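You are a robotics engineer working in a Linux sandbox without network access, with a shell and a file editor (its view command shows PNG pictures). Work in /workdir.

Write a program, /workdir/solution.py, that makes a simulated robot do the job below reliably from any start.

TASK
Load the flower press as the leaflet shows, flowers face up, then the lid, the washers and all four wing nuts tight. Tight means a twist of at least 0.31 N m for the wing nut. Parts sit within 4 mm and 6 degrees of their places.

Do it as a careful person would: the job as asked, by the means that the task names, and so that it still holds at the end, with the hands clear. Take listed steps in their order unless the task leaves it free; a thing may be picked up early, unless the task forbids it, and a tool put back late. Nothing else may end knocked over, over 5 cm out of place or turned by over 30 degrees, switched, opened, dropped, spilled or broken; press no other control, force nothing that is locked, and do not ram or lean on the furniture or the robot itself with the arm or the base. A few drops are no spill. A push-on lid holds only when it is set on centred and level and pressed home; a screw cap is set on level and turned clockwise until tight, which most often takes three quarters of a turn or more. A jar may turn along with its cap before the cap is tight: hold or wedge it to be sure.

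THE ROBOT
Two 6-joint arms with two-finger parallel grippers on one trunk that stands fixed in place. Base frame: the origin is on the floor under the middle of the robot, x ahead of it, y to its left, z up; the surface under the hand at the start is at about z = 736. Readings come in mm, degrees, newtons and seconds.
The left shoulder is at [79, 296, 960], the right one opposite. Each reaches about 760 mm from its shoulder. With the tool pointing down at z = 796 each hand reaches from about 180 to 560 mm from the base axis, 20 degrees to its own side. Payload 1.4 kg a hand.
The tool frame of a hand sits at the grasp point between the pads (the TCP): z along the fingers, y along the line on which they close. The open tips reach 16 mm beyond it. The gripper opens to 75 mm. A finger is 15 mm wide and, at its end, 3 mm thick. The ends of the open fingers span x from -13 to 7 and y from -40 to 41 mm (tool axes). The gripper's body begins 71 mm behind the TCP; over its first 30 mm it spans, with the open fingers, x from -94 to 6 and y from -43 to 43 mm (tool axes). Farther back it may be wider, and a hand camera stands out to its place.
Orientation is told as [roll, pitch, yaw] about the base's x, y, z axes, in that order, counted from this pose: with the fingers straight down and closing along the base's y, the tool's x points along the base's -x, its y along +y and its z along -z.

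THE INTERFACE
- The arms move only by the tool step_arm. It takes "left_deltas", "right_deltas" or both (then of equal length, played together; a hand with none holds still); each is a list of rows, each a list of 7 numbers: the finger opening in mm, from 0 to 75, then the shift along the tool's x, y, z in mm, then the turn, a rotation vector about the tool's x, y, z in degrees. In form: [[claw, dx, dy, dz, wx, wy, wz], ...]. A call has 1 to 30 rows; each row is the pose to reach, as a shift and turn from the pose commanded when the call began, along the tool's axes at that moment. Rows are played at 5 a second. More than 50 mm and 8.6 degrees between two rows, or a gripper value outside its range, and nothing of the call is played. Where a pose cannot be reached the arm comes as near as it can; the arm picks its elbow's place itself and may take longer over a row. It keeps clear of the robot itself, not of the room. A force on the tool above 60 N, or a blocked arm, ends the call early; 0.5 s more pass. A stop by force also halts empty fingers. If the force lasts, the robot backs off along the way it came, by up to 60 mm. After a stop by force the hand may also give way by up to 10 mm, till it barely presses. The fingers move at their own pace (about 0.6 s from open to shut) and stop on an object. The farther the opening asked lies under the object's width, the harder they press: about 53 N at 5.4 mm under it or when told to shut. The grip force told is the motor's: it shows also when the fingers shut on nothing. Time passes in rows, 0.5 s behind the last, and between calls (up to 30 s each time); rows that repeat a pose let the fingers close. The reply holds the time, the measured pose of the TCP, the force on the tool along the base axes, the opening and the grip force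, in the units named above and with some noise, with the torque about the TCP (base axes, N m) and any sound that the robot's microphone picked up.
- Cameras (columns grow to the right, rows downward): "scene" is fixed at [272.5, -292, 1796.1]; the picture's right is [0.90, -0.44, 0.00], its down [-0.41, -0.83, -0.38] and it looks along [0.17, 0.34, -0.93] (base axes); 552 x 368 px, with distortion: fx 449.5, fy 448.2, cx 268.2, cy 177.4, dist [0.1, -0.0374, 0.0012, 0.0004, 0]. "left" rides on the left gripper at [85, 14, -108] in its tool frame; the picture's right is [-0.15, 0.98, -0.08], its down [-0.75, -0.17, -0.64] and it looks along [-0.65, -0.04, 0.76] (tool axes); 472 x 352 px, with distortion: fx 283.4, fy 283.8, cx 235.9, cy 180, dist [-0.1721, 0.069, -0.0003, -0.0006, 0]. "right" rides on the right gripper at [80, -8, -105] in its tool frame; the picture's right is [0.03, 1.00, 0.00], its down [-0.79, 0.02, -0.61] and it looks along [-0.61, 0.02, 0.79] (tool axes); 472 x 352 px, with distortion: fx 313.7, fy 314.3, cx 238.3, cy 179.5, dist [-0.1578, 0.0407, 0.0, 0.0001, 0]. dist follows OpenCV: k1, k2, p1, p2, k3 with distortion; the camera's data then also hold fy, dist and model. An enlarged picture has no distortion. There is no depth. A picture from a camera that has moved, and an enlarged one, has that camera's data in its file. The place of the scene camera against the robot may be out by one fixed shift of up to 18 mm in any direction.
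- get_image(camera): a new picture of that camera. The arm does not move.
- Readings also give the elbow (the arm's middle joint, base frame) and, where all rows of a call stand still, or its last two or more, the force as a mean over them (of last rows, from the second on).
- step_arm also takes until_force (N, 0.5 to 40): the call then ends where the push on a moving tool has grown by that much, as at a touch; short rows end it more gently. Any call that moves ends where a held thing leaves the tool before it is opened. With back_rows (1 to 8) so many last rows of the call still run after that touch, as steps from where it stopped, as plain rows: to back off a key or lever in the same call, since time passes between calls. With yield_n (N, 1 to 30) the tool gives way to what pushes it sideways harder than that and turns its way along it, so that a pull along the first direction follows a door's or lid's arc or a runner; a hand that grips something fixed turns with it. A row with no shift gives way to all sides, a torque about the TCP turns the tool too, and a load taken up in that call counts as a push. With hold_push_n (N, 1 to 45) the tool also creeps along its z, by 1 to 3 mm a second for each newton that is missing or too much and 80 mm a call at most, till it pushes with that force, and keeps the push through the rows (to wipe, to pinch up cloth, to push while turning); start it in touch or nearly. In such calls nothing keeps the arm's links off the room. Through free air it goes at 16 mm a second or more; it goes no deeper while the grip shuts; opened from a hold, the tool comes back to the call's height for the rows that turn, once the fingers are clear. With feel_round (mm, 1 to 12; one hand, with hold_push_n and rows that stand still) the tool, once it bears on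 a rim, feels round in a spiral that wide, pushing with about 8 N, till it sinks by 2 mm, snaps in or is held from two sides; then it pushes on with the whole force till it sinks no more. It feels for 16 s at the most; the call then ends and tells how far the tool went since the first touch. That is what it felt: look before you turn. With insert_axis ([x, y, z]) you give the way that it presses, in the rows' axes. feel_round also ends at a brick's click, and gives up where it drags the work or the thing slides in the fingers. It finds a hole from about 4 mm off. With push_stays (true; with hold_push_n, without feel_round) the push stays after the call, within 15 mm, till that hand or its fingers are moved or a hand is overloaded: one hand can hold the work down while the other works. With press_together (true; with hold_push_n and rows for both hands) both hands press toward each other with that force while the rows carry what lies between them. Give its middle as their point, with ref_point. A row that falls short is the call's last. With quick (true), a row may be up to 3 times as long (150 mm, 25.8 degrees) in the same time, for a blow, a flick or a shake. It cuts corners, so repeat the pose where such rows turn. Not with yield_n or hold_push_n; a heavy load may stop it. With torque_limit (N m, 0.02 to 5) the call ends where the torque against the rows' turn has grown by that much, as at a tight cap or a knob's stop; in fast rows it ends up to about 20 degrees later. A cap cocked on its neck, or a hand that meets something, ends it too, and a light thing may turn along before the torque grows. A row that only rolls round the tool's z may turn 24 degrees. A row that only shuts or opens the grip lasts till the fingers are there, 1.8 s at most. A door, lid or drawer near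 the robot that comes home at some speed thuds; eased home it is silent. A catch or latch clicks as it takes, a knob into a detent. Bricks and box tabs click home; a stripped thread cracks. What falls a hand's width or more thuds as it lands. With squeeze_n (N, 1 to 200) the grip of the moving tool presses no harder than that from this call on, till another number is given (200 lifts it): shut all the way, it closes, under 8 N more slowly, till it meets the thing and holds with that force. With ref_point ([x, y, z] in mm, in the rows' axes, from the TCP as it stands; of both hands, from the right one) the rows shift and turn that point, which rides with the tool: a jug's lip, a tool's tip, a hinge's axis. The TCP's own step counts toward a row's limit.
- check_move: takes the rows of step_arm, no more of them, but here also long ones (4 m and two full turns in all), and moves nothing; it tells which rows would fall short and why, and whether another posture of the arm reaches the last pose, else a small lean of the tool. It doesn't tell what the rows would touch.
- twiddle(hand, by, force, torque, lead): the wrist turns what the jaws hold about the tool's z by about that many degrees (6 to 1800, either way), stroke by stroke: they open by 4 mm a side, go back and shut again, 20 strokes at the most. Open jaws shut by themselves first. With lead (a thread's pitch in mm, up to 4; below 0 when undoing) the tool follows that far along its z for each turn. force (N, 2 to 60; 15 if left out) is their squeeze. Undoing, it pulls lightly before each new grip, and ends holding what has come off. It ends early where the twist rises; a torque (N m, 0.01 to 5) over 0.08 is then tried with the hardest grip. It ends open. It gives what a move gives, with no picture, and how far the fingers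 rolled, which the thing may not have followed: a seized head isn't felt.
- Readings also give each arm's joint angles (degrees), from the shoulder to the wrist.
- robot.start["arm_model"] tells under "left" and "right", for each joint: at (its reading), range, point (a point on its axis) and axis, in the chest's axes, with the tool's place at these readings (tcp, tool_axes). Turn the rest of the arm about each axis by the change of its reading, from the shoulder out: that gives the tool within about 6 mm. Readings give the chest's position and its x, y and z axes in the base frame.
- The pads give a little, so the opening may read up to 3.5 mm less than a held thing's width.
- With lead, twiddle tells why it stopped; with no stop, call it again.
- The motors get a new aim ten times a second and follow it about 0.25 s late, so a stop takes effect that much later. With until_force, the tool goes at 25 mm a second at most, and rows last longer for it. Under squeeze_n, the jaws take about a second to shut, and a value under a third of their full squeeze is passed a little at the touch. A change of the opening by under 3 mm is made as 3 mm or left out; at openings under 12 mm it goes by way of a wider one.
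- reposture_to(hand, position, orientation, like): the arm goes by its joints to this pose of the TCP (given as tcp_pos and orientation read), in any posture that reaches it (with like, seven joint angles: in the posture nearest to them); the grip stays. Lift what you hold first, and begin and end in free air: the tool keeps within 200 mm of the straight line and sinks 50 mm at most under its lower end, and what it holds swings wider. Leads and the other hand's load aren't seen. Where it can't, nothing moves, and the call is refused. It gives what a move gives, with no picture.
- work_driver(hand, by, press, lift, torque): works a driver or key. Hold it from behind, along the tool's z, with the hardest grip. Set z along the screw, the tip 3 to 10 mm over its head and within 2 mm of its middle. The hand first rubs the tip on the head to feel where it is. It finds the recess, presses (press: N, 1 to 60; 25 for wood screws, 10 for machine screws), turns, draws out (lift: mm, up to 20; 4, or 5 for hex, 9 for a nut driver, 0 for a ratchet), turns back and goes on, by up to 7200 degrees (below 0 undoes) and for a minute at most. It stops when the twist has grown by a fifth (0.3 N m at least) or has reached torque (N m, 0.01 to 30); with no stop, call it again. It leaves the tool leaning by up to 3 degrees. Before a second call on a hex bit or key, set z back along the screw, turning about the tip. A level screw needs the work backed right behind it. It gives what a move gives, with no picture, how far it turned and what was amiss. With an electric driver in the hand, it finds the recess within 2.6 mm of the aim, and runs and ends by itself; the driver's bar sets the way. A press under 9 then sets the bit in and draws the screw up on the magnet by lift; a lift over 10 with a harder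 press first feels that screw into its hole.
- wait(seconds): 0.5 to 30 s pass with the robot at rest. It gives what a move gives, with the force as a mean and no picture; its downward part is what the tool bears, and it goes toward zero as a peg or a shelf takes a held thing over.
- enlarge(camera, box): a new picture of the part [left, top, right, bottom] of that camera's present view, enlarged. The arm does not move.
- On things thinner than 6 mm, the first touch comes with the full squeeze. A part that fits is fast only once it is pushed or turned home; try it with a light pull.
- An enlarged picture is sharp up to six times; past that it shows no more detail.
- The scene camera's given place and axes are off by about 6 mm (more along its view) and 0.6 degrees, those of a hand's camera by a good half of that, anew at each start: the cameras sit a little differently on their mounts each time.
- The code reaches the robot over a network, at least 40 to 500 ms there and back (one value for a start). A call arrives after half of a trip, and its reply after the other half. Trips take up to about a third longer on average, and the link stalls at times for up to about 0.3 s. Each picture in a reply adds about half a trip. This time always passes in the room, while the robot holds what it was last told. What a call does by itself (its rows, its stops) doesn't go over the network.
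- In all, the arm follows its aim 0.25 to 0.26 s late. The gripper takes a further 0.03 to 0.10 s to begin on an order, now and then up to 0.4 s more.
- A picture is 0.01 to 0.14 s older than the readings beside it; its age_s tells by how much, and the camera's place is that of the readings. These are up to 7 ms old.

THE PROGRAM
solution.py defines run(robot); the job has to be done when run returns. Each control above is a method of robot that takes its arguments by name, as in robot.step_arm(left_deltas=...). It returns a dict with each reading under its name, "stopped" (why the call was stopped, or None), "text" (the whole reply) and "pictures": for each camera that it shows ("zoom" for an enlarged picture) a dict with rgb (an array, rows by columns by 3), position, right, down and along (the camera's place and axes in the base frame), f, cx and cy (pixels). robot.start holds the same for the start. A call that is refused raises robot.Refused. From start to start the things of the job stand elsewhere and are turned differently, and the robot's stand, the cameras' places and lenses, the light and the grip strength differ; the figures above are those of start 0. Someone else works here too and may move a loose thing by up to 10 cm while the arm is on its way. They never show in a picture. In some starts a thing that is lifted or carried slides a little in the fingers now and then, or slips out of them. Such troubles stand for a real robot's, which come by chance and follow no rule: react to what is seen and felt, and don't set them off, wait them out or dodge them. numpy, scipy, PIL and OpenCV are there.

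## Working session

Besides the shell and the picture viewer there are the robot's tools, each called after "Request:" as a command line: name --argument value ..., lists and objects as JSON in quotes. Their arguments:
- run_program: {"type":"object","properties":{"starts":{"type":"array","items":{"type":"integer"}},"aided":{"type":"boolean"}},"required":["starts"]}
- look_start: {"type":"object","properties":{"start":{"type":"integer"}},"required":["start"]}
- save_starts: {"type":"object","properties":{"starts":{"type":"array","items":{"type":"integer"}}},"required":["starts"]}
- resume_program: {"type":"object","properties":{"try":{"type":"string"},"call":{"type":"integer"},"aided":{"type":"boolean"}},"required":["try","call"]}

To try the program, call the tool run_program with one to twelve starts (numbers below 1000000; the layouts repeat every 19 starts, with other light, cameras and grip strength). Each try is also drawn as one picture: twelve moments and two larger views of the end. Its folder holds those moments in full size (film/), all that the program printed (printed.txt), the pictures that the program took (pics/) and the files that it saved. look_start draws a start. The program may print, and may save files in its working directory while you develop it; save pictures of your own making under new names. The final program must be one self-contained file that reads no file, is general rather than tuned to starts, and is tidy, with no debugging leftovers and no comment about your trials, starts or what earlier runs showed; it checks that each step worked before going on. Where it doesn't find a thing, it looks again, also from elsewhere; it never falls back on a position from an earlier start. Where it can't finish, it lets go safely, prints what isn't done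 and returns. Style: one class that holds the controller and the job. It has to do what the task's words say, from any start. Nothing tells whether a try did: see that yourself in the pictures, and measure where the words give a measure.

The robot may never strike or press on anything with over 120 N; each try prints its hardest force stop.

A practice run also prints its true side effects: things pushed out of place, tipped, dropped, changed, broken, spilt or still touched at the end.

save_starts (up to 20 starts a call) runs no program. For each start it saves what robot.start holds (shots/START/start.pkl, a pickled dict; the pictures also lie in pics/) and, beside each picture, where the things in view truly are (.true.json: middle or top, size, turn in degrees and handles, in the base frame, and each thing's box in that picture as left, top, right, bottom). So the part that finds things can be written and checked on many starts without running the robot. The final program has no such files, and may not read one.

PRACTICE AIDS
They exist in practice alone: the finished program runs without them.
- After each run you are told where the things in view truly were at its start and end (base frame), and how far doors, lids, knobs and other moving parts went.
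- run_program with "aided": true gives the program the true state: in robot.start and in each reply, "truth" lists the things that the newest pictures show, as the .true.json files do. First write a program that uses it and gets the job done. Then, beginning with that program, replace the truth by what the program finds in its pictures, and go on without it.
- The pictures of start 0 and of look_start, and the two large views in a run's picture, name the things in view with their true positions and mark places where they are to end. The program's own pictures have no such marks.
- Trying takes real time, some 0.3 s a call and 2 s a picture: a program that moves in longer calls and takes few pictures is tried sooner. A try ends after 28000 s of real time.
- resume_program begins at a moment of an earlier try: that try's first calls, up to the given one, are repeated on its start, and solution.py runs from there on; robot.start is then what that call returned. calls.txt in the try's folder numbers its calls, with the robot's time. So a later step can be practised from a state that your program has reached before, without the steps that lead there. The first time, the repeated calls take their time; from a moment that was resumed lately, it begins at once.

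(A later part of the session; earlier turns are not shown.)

```bash
cd /workdir && cat src/85_screw.py src/90_job.py dev/harness.py build.py dev/ed.py
```

```text
    # ------------------------------------------------------------------ turning the nuts

    # Heights of a nut when set on its stud, just short of its washer and home; the read twist to stop at, in N m.
    STARTED, SNUG, HOME, TIGHT = 65.0, 60.3, 59.0, 0.62

    def see_nut(self, arm, nut):
        """Measures a nut's height and turn on its stud; tells whether it is on the stud."""
        stud = self.make_thing("stud", self.press.frame @ pose(None, nut.seat[:3, 3] * [1, 1, 0]))
        nut.frame = self.press.frame @ nut.seat
        view, found = self.close_up(arm, nut, 6), []
        for yaw in sorted(range(-90, 90, 15), key=abs):
            nut.frame = self.press.frame @ nut.seat @ pose(spin(yaw))
            found.append((self.fit(nut, [view], [1, 1, 0, 0, 0, 6], 3), nut.frame))
            if found[-1][0] > 0.82:
                break
        support, nut.frame = max(found, key=lambda pair: pair[0])
        if support < 0.68 or not self.looks_right(nut, view):
            print('   no nut %.2f' % support)  # DEV
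            return False
        tip = self.fit(stud, [view], [0.7, 0.7, 0, 0, 0, 0], 1.5)
        ray = nut.frame[:3, 3] + 9 * UP - view.frame[:3, 3]
        nut.frame = shifted(nut.frame, ray * ((stud.frame - nut.frame)[:2, 3] @ ray[:2]) / (ray[:2] @ ray[:2]))
        seat = inverse(self.press.frame) @ nut.frame
        print('   nut %.2f %.2f' % (support, tip), seat[:3, 3] / self.scale, '%.1f' % bearing(seat[:, 0]), 'press', self.press.frame[:3, 3], '%.1f' % bearing(self.press.frame[:, 0]), self.n)  # DEV
        if norm(self.STUDS * self.scale - seat[:2, 3]).min() > 3:
            return False
        nut.seat = seat
        return True

    def astride(self, nut, yaw, height=0):
        """The tool's pose with a finger on either side of a nut's hub."""
        return self.aimed(apply(self.press.frame, nut.seat[:3, 3]) + height * UP, yaw, point=(0, 0, 18.5))

    def stroke(self, arm, nut):
        """The yaws at which a hand begins and ends a stroke on a nut."""
        yaws = bearing(self.press.frame[:3, 3] - arm.shoulder) + np.arange(135, -136, -3)
        yaws = [yaw for yaw in yaws if self.solve(arm, self.astride(nut, yaw))[1] > 8]
        if len(yaws) < 30:
            raise RuntimeError("the press has got out of the hands' reach")
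        return yaws[0] - (yaws[0] - bearing((self.press.frame @ nut.seat)[:, 0])) % 180, yaws[-1]

    def wind(self, arm, start, goal, pace):
        """Link angles along a straight move in which the hand turns the way that its wrist allows."""
        facing = bearing(goal[:3, 3] - arm.shoulder)
        turn = wrap(bearing(-start[:, 0]) - facing) - wrap(bearing(-goal[:, 0]) - facing)
        back = np.r_[(start - goal)[:3, 3], 0, 0, turn]
        shares = np.linspace(1, 0, int(np.abs(back).max() / pace) + 2)[1:]
        return [self.solve(arm, nudged(goal, back * share))[0] for share in shares]

    def brace(self, arm):
        """Holds shut fingers beside an end of the press, so that it cannot turn along with a nut."""
        frame = self.press.frame @ pose(spin(90 - 90 * arm.side * np.sign(self.press.frame[1, 0])))
        place = apply(frame, np.array([58, -48, 56]) * self.scale - [0, 4.5, 0])
        slant = np.clip(wrap(78 * arm.side - bearing(frame[:, 0])), -45, -3)
        goal = self.aimed(place, bearing(frame[:, 0]) + slant, -50, point=(7, 0, 16))
        if norm(gap(goal, self.hand(arm))[:3]) > 15:
            self.travel(arm, shifted(goal, -12 * frame[:3, 1]), 0)
        if norm(gap(goal, self.hand(arm))[:3]) > 3:
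            self.move(arm, goal, step=3)

    def hover(self, arm, nut, braced):
        """Winds the open hand back above a nut and looks; returns the next stroke, or None if no nut is there."""
        for _ in range(6):
            if braced:
                self.brace(self.other(arm))
            elif not self.other(arm).parked:
                self.park(self.other(arm))
            first, last = self.stroke(arm, nut)
            here, above = self.hand(arm), self.astride(nut, first, 20)
            if norm(gap(above, here)[:2]) < 75 and lean(here) > 170:
                lifted = shifted(here, UP * (above - here)[2, 3])
                self.drive(arm, self.line(arm, here, lifted, 10) + self.wind(arm, lifted, above, 20), 42)
            else:
                self.cross(arm, above, 42)
            if not (self.see_press(self.look(arm)) and self.see_nut(arm, nut)):
                self.find_press()
                self.shift_press(self.press_site(*self.FOR_TURNING))
                continue
            first += wrap(bearing(nut.frame[:, 0]) - first, 180)
            goal = self.astride(nut, first, 20)
            if norm(gap(goal, above)) < 12 and self.solve(arm, goal)[1] > 2:
                return first, last
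        self.fitted = [part for part in self.fitted if part is not nut]
        return None

    def take_hub(self, arm, nut, yaw):
        self.move(arm, self.astride(nut, yaw, 17), self.astride(nut, yaw), step=6)
        self.settle(arm, self.astride(nut, yaw), (0, 0, 14), within=1.0, angle=2, tries=3)
        print('  hub', self.grip(arm, 0, squeeze_n=200), '%.0f' % yaw, self.n)  # DEV
        # FINAL self.grip(arm, 0, squeeze_n=200)

    def turn_to(self, arm, nut, yaw, pace):
        """Turns the gripped nut until the hand is at a yaw; returns the twist that is felt then."""
        self.drive(arm, self.wind(arm, self.hand(arm), self.astride(nut, yaw), pace))
        nut.seat = pose(spin(yaw - bearing(self.press.frame[:, 0])), nut.seat[:3, 3])
        print('   turned %.0f' % yaw, gap(self.astride(nut, yaw), self.hand(arm)), self.opening(arm), self.ft(arm), self.hand(self.other(arm))[:2, 3])  # DEV
        return self.now[arm.name + "_ft_torque"][2]

    def run_down(self, arm, nut):
        """Screws a nut down until it is about to meet its washer."""
        for _ in range(30):
            stroke = self.hover(arm, nut, braced=False)
            if not stroke or nut.seat[2, 3] < self.SNUG * self.scale:
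                return
            self.take_hub(arm, nut, stroke[0])
            twist = self.turn_to(arm, nut, stroke[1], 13)
            self.grip(arm, 42, 2)
            if twist > 0.22:
                return
        raise RuntimeError("a wing nut does not go down its stud")

    def lean_in(self, arm, twist):
        """Lets the hand on a nut and the one that braces take up a twist together."""
        push = self.press.frame[:3, 1] * arm.side * np.sign(self.press.frame[1, 0]) * twist / 0.12
        rows = {}
        for each, load in ((arm, np.r_[push, -twist * UP]), (self.other(arm), np.r_[-push, 0, 0, 0])):
            q = self.joints_for(each, each.aim)[0] + self.effort(each, each.q, load - each.load)
            aim = self.chain(each, np.clip(q, *(each.range + [0.3, -0.3]).T))[0]
            rows[each.name + "_deltas"] = [self.row(each, each.claw, aim)]
            each.aim, each.load = aim, load
        if self.call("step_arm", quick=True, **rows)["stopped"]:
            for each in self.arms:
                self.anchor(each)

    def tighten(self, arm, nut):
        """Turns a nut on, in ever shorter steps, until its twist is well past what counts as tight."""
        twist = 0.0
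        for _ in range(16):
            stroke = self.hover(arm, nut, braced=True)
            if not stroke:
                return
            if twist > self.TIGHT:
                nut.tight = nut.seat[2, 3] < (self.HOME + 1.5) * self.scale
                if nut.tight:
                    return
                twist = 0.0
            yaw, last = stroke
            self.take_hub(arm, nut, yaw)
            while yaw > last and twist <= self.TIGHT:
                if twist - 0.2 > -arm.load[5]:
                    self.lean_in(arm, twist - 0.12)
                yaw = max(last, yaw - np.clip(80 * (self.TIGHT - twist), 7, 45))
                twist = self.turn_to(arm, nut, yaw, 7)
            self.lean_in(arm, 0.0)
            self.grip(arm, 42, 2)
        raise RuntimeError("a wing nut does not get tight")

    # ------------------------------------------------------------------ the job

    def get_to_know(self):
        self.faces = self.read_leaflet()
        for rows in ((490,), (330, 560)):
            if len(self.loose("tray")) < 2 or any(len(self.loose(kind)) < self.KIT[kind] for kind in list(self.KIT)[:4]):
                self.take_stock(["lid", "card", "base", "nut"], rows)
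        if not self.loose("base") or len(self.loose("tray")) < 2:
            raise RuntimeError("the press and its two trays were not found")
        self.press = self.loose("base")[0]
        self.card_tray = max(self.loose("tray"), key=lambda tray: tray.frame[1, 3])
        self.tray_home = self.card_tray.frame

    def arrange(self):
        site = self.press_site(*self.FOR_LOADING)
        print('site', site[:2, 3], bearing(site[:, 0]))  # DEV
        self.shift_tray(self.card_tray, self.tray_berth(self.card_tray, site))
        for _ in range(3):
            self.shift_press(site)
            if self.measure_press():
                return
        raise RuntimeError("the press could not be measured")

    def load_cards(self):
        for number, face in enumerate(self.faces):
            if number >= len(self.on_press("card")):
                self.install("card", (0, 0, self.BOARD + number * self.CARD), face)
        self.shift_tray(self.card_tray, self.tray_home)

    def on_press(self, kind):
        return [part for part in self.fitted if part.kind == kind]

    def fill_studs(self, kind, height):
        """Sets a part of a kind on each stud that has none."""
        for stud in self.STUDS:
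            if all(norm(part.seat[:2, 3] - stud) > 20 for part in self.on_press(kind)):
                self.install(kind, (*stud, height))

    def close_press(self):
        stack = self.BOARD + len(self.faces) * self.CARD
        if not self.on_press("lid"):  # DEV
          self.install("lid", (0, 0, stack))  # DEV
        # FINAL self.install("lid", (0, 0, stack))
        self.fill_studs("washer", stack + self.LID)

    def nuts_of(self, arm):
        """The nuts on a hand's half of the press that are not yet tight."""
        return [nut for nut in self.on_press("nut")
                if nut.seat[0, 3] * self.press.frame[1, 0] * arm.side > 0 and not nut.tight]

    def fasten(self):
        """Sets the nuts on, runs them all down and then tightens them."""
        for _ in range(3):
            self.fill_studs("nut", self.STARTED)
            site = self.press_site(*self.FOR_TURNING)
            self.shift_press(site)
            for work, arm in ((self.run_down, self.right), (self.run_down, self.left),
                              (self.tighten, self.left), (self.tighten, self.right)):
                for nut in self.nuts_of(arm):
                    self.shift_press(site)
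                    work(arm, nut)
                    self.mark(work.__name__)  # DEV
            if sum(nut.tight for nut in self.on_press("nut")) == len(self.STUDS):
                return
        raise RuntimeError("a wing nut does not stay on its stud")

    def withdraw(self):
        """Sets down what is still held and takes both hands clear."""
        for arm in sorted(self.arms, key=lambda arm: (arm.held is not None, -lean(self.hand(arm)))):
            if arm.held:
                self.put_down(arm, arm.held.taken_at)
            elif arm.claw == 0 and self.opening(arm) > 1.2:
                self.let_go(arm)
            self.park(arm)

    def do_job(self):
        steps = [(self.calibrate, "measuring the arms"), (self.get_to_know, "finding the parts"),
                 (self.arrange, "bringing the work within reach"), (self.load_cards, "stacking the cards"),
                 (self.close_press, "putting on the lid and the washers"), (self.fasten, "tightening the wing nuts")]
        try:
            while steps:
                steps[0][0]()
                steps.pop(0)
            print("The press is loaded and its four wing nuts are tight.")
        except (RuntimeError, ValueError, self.robot.Refused) as trouble:
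            print(f"Stopped because {trouble}. Not done: {', '.join(name for _, name in steps)}.")
        with suppress(self.robot.Refused):
            self.withdraw()


def run(robot):
    FlowerPress(robot).do_job()
import sys,pickle,os,time,glob,traceback
from fp import *
np.set_printoptions(precision=2,suppress=True,linewidth=200)
T0=time.time()
class Dev(FlowerPress):
    budget=600
    def __init__(s,robot,resume=None):
        global T0; T0=time.time()
        if resume:
            s.__dict__.update(pickle.load(open('/workdir/runs/'+resume,'rb'))); s.robot=robot
            if 'left_tcp_pos' in robot.start: s.now=robot.start
            for a in s.arms: a.load=np.zeros(6)+a.load*(np.ndim(a.load)>0)
        else:
            super().__init__(robot); s.n=0; s.truth0=robot.start.get('truth'); s.key='%.0f_%.0f_%.0f'%tuple(s.scene_pose[:3,3])
        s.vfile=open('views.pkl','ab')
    def call(s,control,**kw):
        if time.time()-T0>Dev.budget or (Dev.budget<1e9 and os.path.exists('/workdir/STOP')): Dev.budget=1e9; raise KeyError('dev budget')
        s.n+=1
        r=super().call(control,**kw)
        if r.get('truth'): s.truth=r['truth']
        if control not in('enlarge','get_image'):
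            odd=[l for l in r['text'].split('\n') if not l.startswith(('time_s','left_','right_','chest','left joints','right joints'))]
            if odd: print('  [%d %s]'%(s.n,control),odd)
        return r
    def look(s,*a,**k):
        v=super().look(*a,**k); v.n=s.n; v.truth=getattr(s,'truth',None)
        d=dict(v.__dict__); d.pop('rgb'); pickle.dump(d,s.vfile); s.vfile.flush(); return v
    def mark(s,name):
        s.call('wait',seconds=0.5)
        pickle.dump({k:v for k,v in s.__dict__.items() if k not in('robot','vfile')},open(f'ck_{s.n}.pkl','wb')); print('CK',name,s.n,'t=%.0f real=%.0f'%(s.now['time_s'],time.time()-T0))
    def calibrate(s):
        f=f'/workdir/cache/{s.key}.pkl'
        if os.path.exists(f):
            d=pickle.load(open(f,'rb')); s.table=d['table']; s.table_tone=d['tone']
            for a in s.arms: a.offset,a.foot,a.mount=d[a.name]; s.anchor(a); s.park(a)
        else:
            super().calibrate()
            d=dict(table=s.table,tone=s.table_tone,**{a.name:(a.offset,a.foot,a.mount) for a in s.arms})
            pickle.dump(d,open(s.key+'.cal','wb'))
            try: pickle.dump(d,open(f,'wb'))
            except OSError: pass
    def job(s,first=0,last=6):
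        try:
            for f in [s.calibrate,s.get_to_know,s.arrange,s.load_cards,s.close_press,s.fasten][first:last]: f(); s.mark('STEP '+f.__name__)
            s.withdraw(); print('SUCCESS')
        except Exception: traceback.print_exc(file=sys.stdout); s.mark('fail')
    def see(s):
        s.call('get_image',camera='scene'); T=list(s.truth)
        for c in('left','right'):
            s.call('get_image',camera=c); T+=[t for t in s.truth if not any(t['name']==u['name'] and norm(np.array(t['centre'])-u['centre'])<3 for u in T)]
        s.truth=T
    def tp(s,name,near=None):
        s.see(); t=s.true(name,near,True)[0]; print('   T',t['name'],t['centre'],t['yaw'],t['tilt']); return np.array(t['centre']),t['yaw']
    def ft(s,a): return np.r_[s.now.get(a.name+'_mean force',s.now[a.name+'_force']),s.now[a.name+'_ft_torque']]
    def true(s,name,near=None,fresh=False):
        T=[t for t in (s.truth if fresh else s.truth0) if name in t['name'] and ('tray' in name or 'tray' not in t['name'])]
        if near is not None: T.sort(key=lambda t:norm(np.array(t['centre'][:2])-near[:2]))
        return T
def views(run):
    out={}; f=open(f'/workdir/runs/{run}/views.pkl','rb'); pics=sorted(glob.glob(f'/workdir/runs/{run}/pics/*zoom.png'),key=lambda p:int(os.path.basename(p).split('_')[0]))
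    while True:
        try: d=pickle.load(f)
        except EOFError:
            for v,p in zip(list(out.values())[::-1],pics[::-1]): v.file=p
            return out
        out[d['n']]=LazyView(run=run,**d)
class LazyView(Record):
    def __getattr__(s,k):
        if k!='rgb': raise AttributeError(k)
        s.rgb=cv2.imread(s.file)[...,::-1].copy(); return s.rgb
def offline(run,ck=None):
    f=f'/workdir/runs/{run}/ck_{ck}.pkl' if ck else min(glob.glob(f'/workdir/runs/{run}/ck_*.pkl'),key=lambda f:int(f.split('_')[-1][:-4]))
    s=Dev.__new__(Dev); s.__dict__.update(pickle.load(open(f,'rb')))
    for a in s.arms: a.load=np.zeros(6)
    return s
def grid(v,frame,half,pitch,step):
    "picture on the xy plane of frame; rows x, columns y, grid lines every step"
    n=[int(2*h/pitch) for h in half]
    im=np.ascontiguousarray(FlowerPress.rectify(v,frame@pose(None,[-half[0],-half[1],0]),n,pitch)[...,::-1]); o=im.copy()
    for a in np.arange(-(max(half)//step),max(half)//step+1)*step:
        r,c=int(round((a+half[0])/pitch)),int(round((a+half[1])/pitch))
        cv2.line(o,(0,r),(n[1],r),(255,255,0)); cv2.line(o,(c,0),(c,n[0]),(255,255,0))
        for i in(im,o): cv2.putText(i,'%g'%a,(0,r),0,0.35,(0,0,255)); cv2.putText(i,'%g'%a,(c,10),0,0.35,(0,0,255))
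    return cv2.addWeighted(im,.7,o,.3,0)
def overlay(s,v,things,z=1):
    im=cv2.resize(np.ascontiguousarray(v.rgb[...,::-1]),None,fx=z,fy=z)
    for t in things:
        for p in s.project(v,s.outline(t,v)[0]): cv2.circle(im,tuple((((p+.5)*z-.5)*16).astype(int)),8,(0,255,0),-1,cv2.LINE_AA,4)
    return im
def label(im,t):
    cv2.putText(im,t,(2,12),0,.45,(0,0,255)); return im
def from_truth(s,t):
    n=t['name']; kind='base' if 'base' in n else 'lid' if 'lid' in n else 'washer' if 'washer' in n else 'nut' if 'nut' in n else 'card'
    return s.make_thing(kind,pose(spin(t['yaw']),np.array(t['centre'])-UP*t['size'][2]/2),n.split()[0] if kind=='card' else None)
import glob,sys,re
parts=[open(f).read().rstrip('\n')+'\n' for f in sorted(glob.glob('/workdir/src/*.py'))]
text='\n'.join(parts)
open('/workdir/dev/fp.py','w').write(text)
final=''.join(l.replace('# FINAL ','') for l in text.splitlines(True) if not l.rstrip().endswith('# DEV'))
compile(final,'final','exec'); open('/workdir/dev/final.py','w').write(final)
if len(sys.argv)>1: open('/workdir/solution.py','w').write(final)
import os; os.chdir('/workdir')
def sub(f,a,b):
    import glob
    f=glob.glob(f'src/{f}*.py')[0] if not f.endswith('.py') else f
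    t=open(f).read(); assert a in t,(f,a); open(f,'w').write(t.replace(a,b))
def method(f,name,text):
    "replace method by text"
    import glob,re
    f=glob.glob(f'src/{f}*.py')[0]; t=open(f).read()
    m=re.search(r'(    @\w+\n)*    def %s\('%name,t); e=re.search(r'\n\n    (def|@|# --)',t[m.end():])
    open(f,'w').write(t[:m.start()]+(text.strip('\n')+'\n\n' if text else '')+(t[m.end()+e.start()+2:] if e else ''))
```

```bash
cd /workdir && cat src/30_camera.py src/35_shapes.py src/50_fit.py
```

```text
    # ------------------------------------------------------------------ pictures

    @staticmethod
    def camera_pose(picture):
        axes = np.array([picture["right"], picture["down"], picture["along"]]).T
        return pose(rot(rotvec(axes)), picture["position"])

    def look(self, arm=None, points=None):
        """An undistorted picture from a hand or the scene camera, enlarged to frame the points."""
        name = arm.name if arm else "scene"
        lens = self.lenses[name]
        tool = self.hand(arm) if arm else None
        frame = tool @ arm.mount if arm else self.scene_pose
        size = np.array(lens["rgb"].shape[1::-1])
        low, high = np.zeros(2), size
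        if points is not None:
            seen = apply(inverse(frame), points)
            flat = np.clip(seen[:, :2] / np.maximum(seen[:, 2:], 10), -1.1, 1.1)
            square = (flat ** 2).sum(1, keepdims=True)
            pixels = flat * (1 + lens["dist"][0] * square + lens["dist"][1] * square ** 2) * lens["f"]
            pixels = np.clip(pixels + [lens["cx"], lens["cy"]], 0, size)
            span = size * np.clip((np.ptp(pixels, axis=0) / size).max(), 1 / 6, 1)
            low = np.clip((pixels.min(0) + pixels.max(0) - span) / 2, 0, size - span)
            high = low + span
        box = [int(round(edge)) for edge in (*low, *high)]
        picture = self.call("enlarge", camera=name, box=box)["pictures"]["zoom"]
        return Record(rgb=np.asarray(picture["rgb"]), f=picture["f"], frame=frame, tool=tool, name=name,
                      centre=np.array([picture["cx"], picture["cy"]]),
                      angles=self.link_angles(arm) if arm else None, opening=self.opening(arm) if arm else None)

    @staticmethod
    def around(place, radius):
        """Points that span a ball."""
        return np.asarray(place, float) + radius * np.vstack([np.eye(3), -np.eye(3)])

    @staticmethod
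    def project(view, points):
        seen = (np.asarray(points, float) - view.frame[:3, 3]) @ view.frame[:3, :3]
        return seen[..., :2] / np.maximum(seen[..., 2:], 1.0) * view.f + view.centre

    @staticmethod
    def rays(view, pixels):
        flat = (np.asarray(pixels, float) - view.centre) / view.f
        return flat @ view.frame[:3, :2].T + view.frame[:3, 2]

    def lift(self, view, pixels, height):
        """The points at a height that these pixels show."""
        rays = self.rays(view, pixels)
        return view.frame[:3, 3] + rays * (height - view.frame[2, 3]) / rays[..., 2:]

    @staticmethod
    def rectify(view, plane, shape, pitch, image=None):
        """The picture as it lies on a plane: rows along the plane's x, columns along its y."""
        seen = inverse(view.frame) @ plane
        lens = np.array([[view.f, 0, view.centre[0]], [0, view.f, view.centre[1]], [0, 0, 1]])
        warp = lens @ np.c_[seen[:3, 1] * pitch, seen[:3, 0] * pitch, seen[:3, 3]]
        flat = cv2.warpPerspective(view.rgb if image is None else image, warp, tuple(shape[::-1]),
                                   flags=cv2.INTER_LINEAR | cv2.WARP_INVERSE_MAP)
        rows, columns = np.ogrid[:shape[0], :shape[1]]
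        flat[warp[2, 0] * columns + warp[2, 1] * rows + warp[2, 2] <= 0] = 0
        return flat

    def tone(self, view):
        """Redness and blueness against the bare table, and the logarithm of the brightness."""
        if not hasattr(view, "tone"):
            red, green, blue = np.log(view.rgb.astype(np.float32) + 10).transpose(2, 0, 1)
            view.tone = np.dstack([red - green, blue - green, (red + green + blue) / 3])
        return view.tone - self.table_tone.get(view.name, 0)

    def peer(self, arm, place, distance, yaw=None, slant=0):
        """Puts a hand's camera so far from a place, as steeply above it as the arm allows."""
        spot = apply(arm.mount, distance * unit(np.array([0, -0.25, 1])))
        hinge = unit(np.cross(place - arm.shoulder, UP))
        choices = []
        for tilt, turn in product(range(slant, 75, 6), range(-180, 180, 15)):
            tool = pose(rot(hinge * tilt), place) @ self.aimed([0, 0, 0], turn, -24, point=spot)
            q, room = self.solve(arm, tool)
            points = apply(tool, self.hand_points(75))
            if room > 4 and points[:, 2].min() > self.table + 100 and np.abs(points[:, 1]).max() < 600:
                wrong_way = 0 if yaw is None else abs(wrap(turn - yaw, 180))
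                choices.append((tilt + wrong_way + 0.04 * np.abs(q - arm.q).sum() - 0.3 * min(room, 20), tool))
        return bool(choices) and self.travel(arm, min(choices, key=lambda choice: choice[0])[1], claw=75)
    # ------------------------------------------------------------------ shapes

    # The kit at a scale of one; each origin is in the middle of the underside.
    STUDS = np.array([[1, 1], [-1, -1], [1, -1], [-1, 1]]) * [52.1, 29.05]
    BOARD, CARD, LID, WASHER, STUD_TOP, DOWEL_TOP = 19.25, 4.0, 8.75, 3.0, 74.0, 46.2
    THREAD = [(3, 50.5), (3, 72.3), (2, STUD_TOP)]
    WING = [(5.5, 2), (12, 4), (16, 10), (15.6, 17), (10.5, 18), (5.5, 8.3)]
    TRAY_FLOOR, TRAY_TOP = 3.5, 13.5

    def make_thing(self, kind, frame, face=None):
        if kind == "base":
            parts = [solid([(0, 0, 0), *block(159.1, 95.4, 2, self.BOARD).points]),
                     block(159.1, 95.4, self.BOARD, self.BOARD + 0.02)]
            parts += [post(x, y, *profile) for x, y in self.STUDS
                      for profile in ([(2.66, self.BOARD), (2.66, 50.5)], self.THREAD)]
            parts += [post(x, 0, (3.75, self.BOARD), (3.75, 45.2), (3, self.DOWEL_TOP)) for x in (-65.3, 65.3)]
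        elif kind == "stud":
            parts = [post(0, 0, *self.THREAD), post(0, 0, (2, self.STUD_TOP), (2, self.STUD_TOP + 0.02))]
        elif kind == "card":
            parts = [block(120, 50, 0, self.CARD), block(120, 50, self.CARD, self.CARD + 0.02)]
        elif kind == "lid":
            parts = [block(160, 96, 0, self.LID), block(160, 96, self.LID, self.LID + 0.02),
                     post(0, 0, (11, self.LID), (11, 26.5)), post(0, 0, (11, 26.5), (12.9, 28.5), (12.9, 32.6), (12.4, 33.4))]
            parts += [post(x, y, (3.55, self.LID + 0.02), (3.55, self.LID + 0.04)) for x, y in self.STUDS]
        elif kind == "washer":
            parts = [post(0, 0, (8.5, 0), (9.1, 0.5), (9.1, 2.2), (8.5, self.WASHER))]
            parts += [post(0, 0, (r, self.WASHER), (r, self.WASHER + 0.02)) for r in (4, 8.5)]
        else:
            parts = [post(0, 0, (7.4, 0), (6.1, 9)), post(0, 0, (3.85, 9), (3.85, 9.02))]
            parts += [solid((side * r, y, z) for r, z in self.WING for y in (-1.5, 1.5)) for side in (-1, 1)]
        return Record(kind=kind, face=face, parts=parts, frame=frame, scale=self.scale, tilts=(0,), tried=[],
                      tight=False)

    def make_tray(self, frame, length, width):
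        parts = [block(length, width, 0, self.TRAY_FLOOR)]
        for side in (-1, 1):
            parts.append(block(5, width, 0, self.TRAY_TOP, x=side * (length / 2 - 2.5)))
            parts.append(block(length, 5, 0, self.TRAY_TOP, y=side * (width / 2 - 2.5)))
        if frame[1, 3] < 50:
            parts.append(block(8, 0.76 * width, 0, self.TRAY_TOP, x=-14))
        return Record(kind="tray", face=None, parts=parts, frame=frame, scale=1.0, tried=[])

    def hand_at(self, tool, claw):
        return Record(parts=self.hand_parts(round(claw)), frame=tool, scale=1.0)

    @staticmethod
    @cache
    def hand_parts(claw):
        """The fingers and the gripper's body, in the tool's axes."""
        levels = [(13.8, -5, 3), (-10, -29, 5.5), (-66, -86, 27)]
        fingers = [solid((x, side * (claw / 2 + y), z) for z, back, thick in pair for x in (back, 7.3) for y in (0, thick))
                   for side in (-1, 1) for pair in zip(levels, levels[1:])]
        return fingers + [block(100, 100, -101, -64, x=-44)]

    @staticmethod
    @cache
    def hand_edges(claw):
        z = np.r_[16, 16, 16, 16, 16:-45:-3]
        back = np.r_[3, -1, -5, -9, np.interp(z[4:], [-45, -30, 16], [-70, -50, -12])]
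        thick = np.interp(z, [-66, -10, 14], [27, 5.5, 3])
        side = [np.c_[x + 0 * z, claw / 2 + out * thick, z] for x in (7.3, back) for out in (0, 1)]
        body = [(x, y, z) for x, z in ((-100, -68), (6, -66), (72, -88), (105, -110)) for y in (0, 14, 28, 43)]
        side = np.vstack(side + body + [(6, claw / 2 + 27, -66), (-86, claw / 2 + 27, -66)])
        return np.vstack([side, side * [1, -1, 1]])

    def hand_points(self, claw, held=None):
        """Points on the outside of the hand and of what it holds, in the tool's axes."""
        points = self.hand_edges(round(claw))
        return np.vstack([points, apply(held.grip, self.corners(held))]) if held else points

    @staticmethod
    def corners(thing):
        return np.vstack([part.points for part in thing.parts]) * thing.scale

    @staticmethod
    def hides(thing, eye, points, margin):
        """Which points the thing, grown by a margin, hides from the eye."""
        local = apply(inverse(thing.frame), np.vstack([eye, points])) / thing.scale
        hidden = np.zeros(len(points), bool)
        for part in thing.parts:
            outside = local @ part.planes[:, :3].T + part.planes[:, 3] - margin
            fall = outside[0] - outside[1:] + 1e-9
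            enters = np.where(fall > 0, outside[0] / fall, 0).max(1)
            leaves = np.where(fall < 0, outside[0] / fall, 1).min(1)
            hidden |= np.maximum(enters, 0) < np.minimum(leaves, 1)
        return hidden

    def in_sight(self, view, points):
        """Which points lie in the picture and clear of the hand."""
        pixels = self.project(view, points)
        seen = ((pixels > 3) & (pixels < np.array(view.rgb.shape[1::-1]) - 4)).all(1)
        if view.tool is not None:
            seen &= ~self.hides(self.hand_at(view.tool, view.opening), view.frame[:3, 3], points, 1.0)
        return seen

    @staticmethod
    def outside(thing, places):
        """How far places lie outside a thing's footprint; below zero within."""
        half = np.abs(np.vstack([part.points for part in thing.parts])[:, :2]).max(0) * thing.scale
        local = (np.asarray(places, float)[..., :2] - thing.frame[:2, 3]) @ spin(bearing(thing.frame[:, 0]))[:2, :2]
        beyond = np.abs(local) - half
        return norm(np.maximum(beyond, 0)) + np.minimum(beyond.max(-1), 0)

    def middle(self, thing):
        corners = self.corners(thing)
        return apply(thing.frame, (corners.min(0) + corners.max(0)) / 2)

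    @staticmethod
    def distance(thing, points):
        """About how near the nearest of the points comes to a thing; below zero within."""
        local = apply(inverse(thing.frame), points) / thing.scale
        return min((local @ part.planes[:, :3].T + part.planes[:, 3]).max(1).min() for part in thing.parts)

    def others(self, thing):
        """All known things but this one; what is fitted to the press goes where the press goes."""
        for part in self.fitted:
            if part is not thing:
                part.frame = self.press.frame @ part.seat
        fitted = [part for part in self.fitted if part.kind != "lid"]
        return [other for other in self.things + fitted if other is not thing]
    # ------------------------------------------------------------------ fitting shapes to pictures

    @staticmethod
    def sample(image, pixels):
        """The image's values at these pixels."""
        pixels = np.asarray(pixels, float)
        return np.stack([ndimage.map_coordinates(layer, [pixels[..., 1], pixels[..., 0]], order=1, mode="nearest")
                         for layer in np.atleast_3d(image).transpose(2, 0, 1)], -1)

    def outline(self, thing, view, alone=False):
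        """Points on the visible outlines of a thing's parts, and their outward normals in the picture."""
        points, normals = [], []
        for part in thing.parts:
            corners = apply(thing.frame, part.points * thing.scale)
            pixels = self.project(view, corners)
            ring = cv2.convexHull(pixels.astype(np.float32), returnPoints=False).ravel()
            ring = np.r_[ring, ring[0]]
            sides = np.diff(pixels[ring], axis=0)
            along = np.r_[0, np.cumsum(norm(sides))]
            count = int(np.clip(along[-1] / 5, 14, 500))
            marks = (np.arange(count) + 0.5) * along[-1] / count
            points.append(np.stack([np.interp(marks, along, axis) for axis in corners[ring].T], 1))
            normals.append(unit(sides[np.searchsorted(along, marks) - 1]) @ [[0, -1], [1, 0]])
        points, normals = np.vstack(points), np.vstack(normals)
        seen = self.in_sight(view, points) & ~self.hides(thing, view.frame[:3, 3], points, -0.05)
        for other in [] if alone else self.others(thing):
            if other.kind != "tray" and norm((other.frame - thing.frame)[:3, 3]) < 220:
                seen &= ~self.hides(other, view.frame[:3, 3], points, -0.7)
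        return points[seen], normals[seen]

    def edges_near(self, thing, view, reach):
        """For each outline point: how it moves with the thing, and the offsets and strengths of nearby edges."""
        points, normals = self.outline(thing, view)
        pixels = self.project(view, points)
        zoom = view.f / ((points - view.frame[:3, 3]) @ view.frame[:3, 2])
        step = max(0.6, reach * np.median(zoom) / 16) if len(zoom) else 1.0
        steps = np.arange(-19, 20) * step
        image = blur(view.rgb.astype(np.float32) + 10, max(0.8, 0.7 * step))
        lines = pixels[:, None] + normals[:, None] * steps[:, None]
        sideways = normals[:, None, ::-1] * [1, -1]
        colours = sum(self.sample(image, lines + sideways * aside) for aside in (-2, 0, 2)) / 3
        rise = (colours[:, 4:] - colours[:, :-4]) / ndimage.maximum_filter1d(colours, 11, axis=1)[:, 2:-2]
        change = norm(rise @ [[1.2, 0, 0.13], [-1.2, -1.2, 0.13], [0, 1.2, 0.13]])
        before, here, after = change[:, :-2], change[:, 1:-1], change[:, 2:]
        rest = np.clip((after - before) / (2 * np.abs(2 * here - before - after) + 1e-9), -0.5, 0.5)
        strength = here * ((here > before) & (here >= after))
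        flat = (pixels - view.centre) / view.f
        across = np.c_[normals, -(normals * flat).sum(1)] @ view.frame[:3, :3].T
        lever = points - thing.frame[:3, 3]
        slope = np.c_[across, np.radians(np.cross(lever, across)), (lever * across).sum(1), normals]
        return slope, (steps[3:-3] + rest * step) / zoom[:, None], strength, 1 / zoom

    def fit(self, thing, views, spread, reach=5.0, axes=np.eye(3)):
        """Moves a thing until its outline lies on edges of the pictures; returns the share that does.

        The spread tells how far it may be off: shift and turn in the given axes and, if given, scale.
        """
        spread = np.r_[spread, [0] * (7 - len(spread)), [0.5 * (len(views) > 1)] * 2 * len(views)] + 1e-5
        prior = np.diag(spread ** -2)
        prior[:6, :6] = np.kron(np.eye(2), axes[:3, :3]) @ prior[:6, :6] @ np.kron(np.eye(2), axes[:3, :3].T)
        frame, scale, change, support = thing.frame, thing.scale, np.zeros(len(spread)), 0.0
        for reach in (reach, reach / 2.5, min(reach / 5, 1.0)):
            slopes, offsets, strength, pixel = zip(*(self.edges_near(thing, view, reach) for view in views))
            own = sparse.block_diag([part[:, 7:] for part in slopes]).toarray()
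            slope = np.c_[np.vstack(slopes)[:, :7], own]
            offsets, strength, pixel = np.vstack(offsets), np.vstack(strength), np.concatenate(pixel)[:, None]
            if len(slope) < 12:
                return 0.0
            offsets = offsets + (slope[:, :7] @ change[:7])[:, None]
            clear = strength ** 2 / (strength ** 2 + 0.025 ** 2)
            merit = clear * (strength / (strength.max(1, keepdims=True) + 1e-9)) ** 0.7
            for width in reach * np.geomspace(0.5, 0.15, 10):
                width = np.maximum(width, np.maximum(0.8 * pixel, 0.2))
                miss = offsets - (slope @ change)[:, None]
                near = np.exp(-0.5 * (miss / width) ** 2)
                share = merit * near
                share /= share.sum(1, keepdims=True) + 0.15
                trust = min(1.0, 60 / len(slope)) / np.minimum(width[:, 0], 1.0) ** 2
                normal = slope.T * (share.sum(1) * trust) @ slope + prior
                change += np.linalg.solve(normal, slope.T @ ((share * miss).sum(1) * trust) - prior @ change)
            thing.frame, thing.scale = nudged(frame, change), scale * (1 + change[6])
            support = (clear * near ** 0.25).max(1).mean()
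            self.last = (slope, miss, share, near, clear)  # DEV
        return support

    def overhead(self, views, middle, half, pitch):
        """One picture of the level plane through a place, put together from the views."""
        corner = np.asarray(middle, float) - np.r_[np.broadcast_to(half, 2), 0]
        shape = (2 * np.broadcast_to(half, 2) / pitch).astype(int)
        tone, weight = np.zeros((*shape, 3), np.float32), np.zeros(shape, np.float32)
        for view in views:
            free = np.ones(view.rgb.shape[:2], np.uint8)
            for part in self.hand_at(view.tool, view.opening).parts if view.tool is not None else []:
                pixels = self.project(view, apply(view.tool, part.points))
                cv2.fillConvexPoly(free, cv2.convexHull(pixels.astype(np.int32)), 0)
            free = cv2.erode(free, disc(view.f / 100), borderValue=1) * np.pad(free[1:-1, 1:-1], 1)
            inside = np.minimum(cv2.distanceTransform(free, cv2.DIST_L2, 3), 60) / 60
            smooth = blur(self.tone(view), max(0.3, 0.4 * pitch * view.f / norm(view.frame[:3, 3] - middle)))
            share = self.rectify(view, pose(None, corner), shape, pitch, inside) ** 3
            tone += self.rectify(view, pose(None, corner), shape, pitch, smooth) * share[..., None]
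            weight += share
        eye = views[0].frame[:3, 3] if len(views) == 1 else middle + 5000 * UP
        return Record(rgb=tone, tone=tone / (weight[..., None] + 1e-20), known=weight > 1e-5, name=None, tool=None,
                      frame=pose(np.array([[0, 1, 0], [1, 0, 0], [0, 0, -1]]), eye),
                      f=(eye[2] - corner[2]) / pitch, centre=(eye - corner)[1::-1] / pitch)

    def scan(self, thing, views, stances, half, count=4):
        """Likely poses of a thing within a distance of its last, best first.

        Its outline is slid over the edges in the views, in each of the given poses.
        """
        extent = norm(self.corners(thing)).max()
        pitch = np.clip(max(extent / 40, np.max(half) / 500), 0.5, 2.0)
        level = apply(stances[0], thing.parts[1].points.mean(0))[2]
        top = self.overhead(views, np.r_[thing.frame[:2, 3], level], np.add(half, 1.5 * extent), pitch)
        image = blur(top.tone * np.float32([1, 1, 0.3]), 0.8)
        rise = cv2.Sobel(image, cv2.CV_32F, 1, 0) + 1j * cv2.Sobel(image, cv2.CV_32F, 0, 1)
        power = (np.abs(rise) ** 2).sum(2)
        field = (rise ** 2).sum(2) / (cv2.dilate(power, disc(2)) + 0.1 ** 2)
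        field *= ndimage.binary_erosion(top.known, iterations=3)
        size = int(1.5 * extent / pitch)
        last, found = thing.frame, []
        for thing.frame in stances:
            points, normals = self.outline(thing, top, alone=True)
            anchor = self.project(top, np.r_[thing.frame[:2, 3], level])
            cells = np.clip((self.project(top, points) - anchor).round().astype(int) + size, 0, 2 * size)
            kernel = np.zeros((2 * size + 1,) * 2, np.complex64)
            np.add.at(kernel, tuple(cells.T[::-1]), (normals @ [1, 1j]) ** 2 / len(points))
            score = cv2.filter2D(field.real, -1, kernel.real) + cv2.filter2D(field.imag, -1, kernel.imag)
            for row, column in np.argwhere((score == cv2.dilate(score, np.ones((9, 9)))) & (score > 0.12)):
                place = self.lift(top, [column, row], level)
                if (np.abs(place[:2] - last[:2, 3]) < half).all():
                    found.append((score[row, column], pose(thing.frame, np.r_[place[:2], thing.frame[2, 3]])))
        best = []
        for score, thing.frame in sorted(found, key=lambda pair: -pair[0]):
            if len(best) < count and not self.clashes(thing):
                if all(self.apart(thing, thing.frame, other) > 0.2 * extent for _, other in best):
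                    best.append((score, thing.frame))
        thing.frame = last
        return best

    def apart(self, thing, first, second):
        """How far a thing's ends are from each other in two poses, a half turn not counted."""
        reach = np.abs(self.corners(thing)).max(0) * [thing.kind != "washer", 0, 1]
        ends = np.array([reach, [0, 0, 0], reach * [-1, 1, 1]])
        return min(norm(apply(first, ends) - apply(second, order)).max() for order in (ends, ends[::-1]))
```

```bash
cd /workdir && cat src/52_leaflet.py src/55_find.py
```

```text
    # ------------------------------------------------------------------ the leaflet

    CELL = np.array([86.0, 79.0])

    def read_leaflet(self):
        """The faces of the cards from the bottom of the stack up."""
        for (arm, y), distance in product(((self.left, 100), (self.right, 0)), (520, 560)):
            self.peer(arm, np.array([830, y, self.table + 135]), distance, 0, 54)
            likeness, sheet = self.find_leaflet(self.look(arm))
            self.peer(arm, np.array([830, y, self.table + 215]), distance, 0, 54)
            cells = [sheet @ pose(None, [*self.CELL * divmod(step - 1, 5), 0]) for step in (3, 5, 7)]
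            corners = [(*self.CELL * corner, 0) for corner in product((0, 1), repeat=2)]
            pink, yellow = np.array([self.read_cell(self.look(arm, apply(cell, corners)), cell) for cell in cells]).T
            lead = min(np.diff(np.sort(pink))[-1], np.diff(np.sort(yellow))[-1])
            print('leaflet', likeness, pink, yellow)  # DEV
            if likeness > 0.55 and lead > 0.07 and pink.argmax() != yellow.argmax():
                flowers = [{pink.argmax(): "daisy", yellow.argmax(): "pansy"}.get(k, "fern") for k in range(3)]
                return ["spacer"] + [face for flower in flowers for face in (flower, "spacer")]
        raise RuntimeError("the leaflet could not be read")

    def find_leaflet(self, view):
        """How well the leaflet's brown drawings are matched, and the pose of its first cell's corner."""
        pitch = 3.0
        pattern = np.zeros((self.CELL * [3, 5] / pitch).astype(int), np.float32)
        drawings = [(self.CELL * divmod(k, 5) + [56, 40], [19, 28], 0.4) for k in range(11)]
        for middle, half, depth in drawings + [([217, 158], [28, 40], 1), ([218, 315], [34, 56], 1)]:
            pattern[tuple(slice(int((m - h) / pitch), int((m + h) / pitch)) for m, h in zip(middle, half))] = depth
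        warmth = self.tone(view) @ np.float32([1, -1, 0]) + 0.25
        found = []
        for x, yaw in product(range(600, 860, 20), range(-20, 21, 5)):
            turn = spin(yaw) @ rot([0, 120, 0]) @ np.diag([1, -1, -1])
            plane = pose(turn, [x, 50, self.table]) @ pose(None, [-330, -420, 0])
            flat = self.rectify(view, plane, (120, 280), pitch, warmth)
            _, score, _, (column, row) = cv2.minMaxLoc(cv2.matchTemplate(flat, pattern, cv2.TM_CCOEFF_NORMED))
            found.append((score, plane @ pose(None, [row * pitch, column * pitch, 0])))
        return max(found, key=lambda pair: pair[0])

    def read_cell(self, view, cell):
        """How pink the pinkest and how yellow the yellowest patch in a cell's drawing is."""
        points = apply(cell, list(product(range(25, 60), range(5, 75), [0])))
        seen = self.in_sight(view, points)
        if seen.mean() < 0.7:
            return np.nan, np.nan
        tone = self.sample(blur(self.tone(view), 2), self.project(view, points[seen]))
        red, blue, _ = (tone - np.median(tone[tone[:, 2] >= np.percentile(tone[:, 2], 75)], axis=0)).T
        return np.percentile(red + blue, 94), np.percentile(-blue - 0.5 * red, 94)
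    # ------------------------------------------------------------------ finding things

    KIT = {"lid": 1, "base": 1, "card": 7, "nut": 4, "washer": 4}
    # Redness and blueness of the paper, and the share that is printed on; the last is a tray's floor.
    FACES = {"daisy": (0.14, 0.25, 0.25), "pansy": (-0.03, -0.24, 0.2), "fern": (-0.08, 0.06, 0.15),
             "spacer": (0.12, -0.08, 0.0), None: (-0.4, 0.4, 0.2)}
    WORKPLACE = np.array([460.0, 60.0]), np.array([320.0, 540.0])

    def survey(self, rows, arms):
        """Pictures of the table from above, in rows at these distances from the robot."""
        views = []
        for arm in arms:
            columns = range(530, 50, -90) if arm is self.left else range(0, -400, -95)
            for number, x in enumerate(rows):
                for y in columns[::(-1) ** number]:
                    self.peer(arm, np.array([x, y, self.table]), 340, 90)
                    views.append(self.look(arm))
        return views

    def loose(self, kind):
        return [thing for thing in self.things if thing.kind == kind]

    def find_trays(self, views):
        """The two blue trays, the left one first."""
        top = self.overhead(views, np.array([480, 60, self.table + self.TRAY_TOP]), (320, 580), 2.0)
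        blue = blur(top.tone[..., 1] - top.tone[..., 0], 0.7)
        level = 0.6 * np.percentile(blue[top.known], 93)
        found = []
        for contour in cv2.findContours((blue > level).astype(np.uint8), cv2.RETR_EXTERNAL, cv2.CHAIN_APPROX_NONE)[0]:
            box = cv2.minAreaRect(contour)
            if 105 < min(box[1]) and max(box[1]) < 175:
                corners = self.lift(top, cv2.boxPoints(box), self.table + self.TRAY_TOP)
                frame = pose(spin(wrap(bearing(corners[1] - corners[0]), 90)), np.r_[corners.mean(0)[:2], self.table])
                found.append(self.make_tray(frame, *np.ptp(apply(inverse(frame), corners), axis=0)[:2]))
        return sorted(found, key=lambda tray: -tray.frame[1, 3])

    def guesses(self, kind, views):
        """Things of a kind that the pictures may show anywhere on the table, the likeliest first."""
        middle, half = self.WORKPLACE
        if kind == "nut":
            top = self.overhead(views, np.r_[middle, self.table + 8], half, 1.5)
            yellow = -blur(top.tone[..., 1], 1)
            yellow -= np.maximum(cv2.morphologyEx(yellow, cv2.MORPH_OPEN, disc(9)), -0.25)
            mass = blur(np.maximum(yellow - 0.08, 0) * (top.tone[..., 0] > -0.15), 5)
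            peaks = np.argwhere((mass == cv2.dilate(mass, disc(9))) & (mass > 0.015))
            places = self.lift(top, peaks[np.argsort(-mass[tuple(peaks.T)]), ::-1], self.table + 8)
            return [self.make_thing(kind, pose(None, place - 8 * UP)) for place in places if place[0] < 655][:16]
        thing = self.make_thing(kind, pose(None, np.r_[middle, self.table + self.TRAY_TOP * (kind != "base")]))
        stances = [pose(spin(yaw), thing.frame[:3, 3]) for yaw in range(0, 180, 180 if kind == "washer" else 4)]
        found, unsized = [], kind in ("lid", "card") and not self.press
        for score, frame in self.scan(thing, views, stances, half, 6 + 3 * self.KIT[kind]):
            thing = self.make_thing(kind, frame)
            corners = apply(frame, self.corners(thing))
            best = sorted(views, key=lambda view: norm(view.frame[:3, 3] - frame[:3, 3])
                          - 200 * self.in_sight(view, corners).mean())
            found.append((score + self.fit(thing, best[:2], [3, 3, 1, 0, 0, 3, 0.02 * unsized]), thing))
        self.dbg = found  # DEV
        return [thing for merit, thing in sorted(found, key=lambda pair: -pair[0]) if merit > 0.7]

    def clashes(self, thing):
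        """Whether a thing would be where another is known to be."""
        place = self.middle(thing)
        for other in self.things if thing is self.press else self.others(thing):
            if other is thing or any(other is arm.held for arm in self.arms):
                continue
            if other.kind == "tray" and thing.kind != "base":
                continue
            if other.kind in ("nut", "washer"):
                if thing.kind in ("nut", "washer") and norm((self.middle(other) - place)[:2]) < 11:
                    return True
            elif self.outside(other, place) < {"nut": -3, "washer": -3, "card": 12}.get(thing.kind, 25):
                if place[2] < self.top_of(other) + 0.5 or thing.kind in ("base", "lid"):
                    return True
        return False

    def stances(self, thing, heights):
        """Poses in which a thing may rest at its place, on ground of these heights."""
        step = {"washer": 180, "nut": 12}.get(thing.kind, 4)
        return [self.resting(thing, spin(yaw) @ rot([tilt, 0, 0]), np.r_[self.middle(thing)[:2], height])
                for height in heights for tilt in thing.tilts for yaw in range(0, 360 if tilt else 180, step)]

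    def resting(self, thing, turn, place):
        """The pose in which a thing, turned so, has its middle above a place and its lowest point level with it."""
        corners = self.corners(thing) @ turn.T
        return pose(turn, place - np.r_[(corners.min(0) + corners.max(0))[:2] / 2, corners[:, 2].min()])

    def underside(self, thing):
        """The height of the ground on which a thing rests."""
        lowest = apply(thing.frame, self.corners(thing))[:, 2].min()
        return min(self.grounds(thing), key=lambda height: abs(height - lowest))

    def grounds(self, thing):
        """The heights at which a thing may have come to rest at its place."""
        heights, bare = [], True
        for other in self.others(thing) if thing.kind not in ("base", "tray") else []:
            beyond = self.outside(other, self.middle(thing))
            if other.kind == "tray" and beyond < 5:
                levels = {"nut": [self.TRAY_FLOOR], "washer": [self.TRAY_TOP, self.TRAY_FLOOR]}
                heights += [self.table + level for level in levels.get(thing.kind, [self.TRAY_TOP])]
                bare &= beyond > -5
            elif other.kind in ("base", "lid", "card") and beyond < 0:
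                heights.append(self.top_of(other))
        return heights + [self.table] * bool(bare)

    @staticmethod
    def top_of(thing):
        return apply(thing.frame, thing.parts[1].points * thing.scale)[:, 2].mean()

    def read_face(self, card, views):
        """Notes what a card shows, and turns its +x toward the flower's head or the fern's tip."""
        top = self.overhead(views, self.middle(card), 70, 1.0)
        x, y = np.mgrid[-54:55:2, -20:21:2].reshape(2, -1)
        pixels = self.project(top, apply(card.frame, np.c_[x, y, 0 * x + self.CARD] * card.scale))
        seen = self.sample(top.known.astype(float), pixels)[:, 0] > 0.99
        x, y, tone = x[seen], y[seen], self.sample(top.tone, pixels[seen])
        if seen.mean() < 0.4:
            return None
        paper = np.median(tone, axis=0)[:2]
        ink = norm(tone[:, :2] - paper) > 0.08
        looks = np.r_[paper, ink.mean()]
        face = min(self.FACES, key=lambda name: norm((looks - self.FACES[name]) * [2.5, 1, 1.5]))
        if face and (ink @ (x - x.mean()) < 0) != (face == "fern"):
            card.frame = card.frame @ pose(spin(180))
        return face

    def looks_right(self, thing, view):
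        """Whether a thing has its own colour where it is taken to be."""
        if thing.kind == "card":
            face = self.read_face(thing, [view])
            thing.face = thing.face or face
            return face is not None and face == thing.face
        if thing.kind not in ("nut", "washer"):
            return True
        pixels = self.project(view, apply(thing.frame, self.corners(thing)))
        blue = np.percentile(self.sample(self.tone(view), 0.8 * pixels[:, None] + 0.2 * pixels[::5])[..., 1], 15)
        self.dbg = blue  # DEV
        return (blue < -0.2) == (thing.kind == "nut")

    def spot(self, thing, views, half=18, heights=None):
        """Finds a thing near its last place in close pictures; tells whether it is there."""
        last, found = thing.frame, []
        small = thing.kind in ("nut", "washer")
        tilt = {"lid": 1.5, "nut": 2.0}.get(thing.kind, 0.0)
        stances = self.stances(thing, heights or [self.underside(thing)])
        for score, frame in self.scan(thing, views[:1], stances, half, 6):
            reversed_ = frame[2, 2] > 0.5 and frame[:, 0] @ last[:, 0] < 0
            thing.frame = frame @ pose(spin(180 * reversed_))
            support = self.fit(thing, views, [2, 2, 0.3, tilt, tilt, 4], 3 if small else 5)
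            print('   spot', thing.kind, '%.2f %.2f' % (score, support), self.middle(thing), '%.0f %.0f' % (bearing(thing.frame[:, 0]), lean(thing.frame))) if not found else 0  # DEV
            if support > 0.58 and not self.clashes(thing) and any(self.looks_right(thing, view) for view in views):
                found.append((support + score, thing.frame))
        thing.frame = max(found, key=lambda pair: pair[0])[1] if found else last
        return bool(found)

    def close_up(self, arm, thing, margin=22):
        return self.look(arm, self.around(self.middle(thing), np.abs(self.corners(thing)[:, 0]).max() + margin))

    def inspect(self, arm, thing, half=18):
        """Looks at a thing from above and from aside; tells whether it is within a distance of its place."""
        views = []
        for yaw, slant in ((90, 0), (0, 24)):
            self.peer(arm, self.middle(thing), 265 + half, yaw, slant)
            views.append(self.close_up(arm, thing, half + 6))
        thing.tilts = (0, 96, 118) if thing.kind == "nut" else (0,)
        there = any(self.spot(thing, order, half, self.grounds(thing)) for order in (views, views[::-1]))
        thing.tilts = (min(thing.tilts, key=lambda tilt: abs(tilt - lean(thing.frame))),)
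        return there

    def forget(self, thing):
        self.things = [other for other in self.things if other is not thing]

    def nearer_arm(self, place):
        return min(self.arms, key=lambda arm: norm(place[:2] - arm.shoulder[:2]))

    def take_stock(self, kinds, rows, arms=None):
        """Looks over the table for the trays and for the missing things of these kinds."""
        views = self.survey(rows, arms or self.arms)
        for tray in self.find_trays(views):
            known = [other for other in self.loose("tray") if self.outside(other, tray.frame[:3, 3]) < 50]
            if known:
                self.relocate(known[0], tray.frame)
            else:
                self.things.append(tray)
        for kind in kinds:
            wanted = self.KIT[kind] - sum(thing.kind == kind for thing in self.fitted)
            for thing in self.guesses(kind, views) if len(self.loose(kind)) < wanted else []:
                if len(self.loose(kind)) < wanted and not self.clashes(thing):
                    if self.inspect(self.nearer_arm(self.middle(thing)), thing):
                        self.things.append(thing)
            if kind == "card" and self.loose(kind) and not self.press:
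                self.rescale(np.median([card.scale for card in self.loose(kind)]) - 0.01)

    def rescale(self, scale):
        self.scale = scale
        for thing in self.things:
            if thing.kind != "tray":
                thing.scale = scale
```

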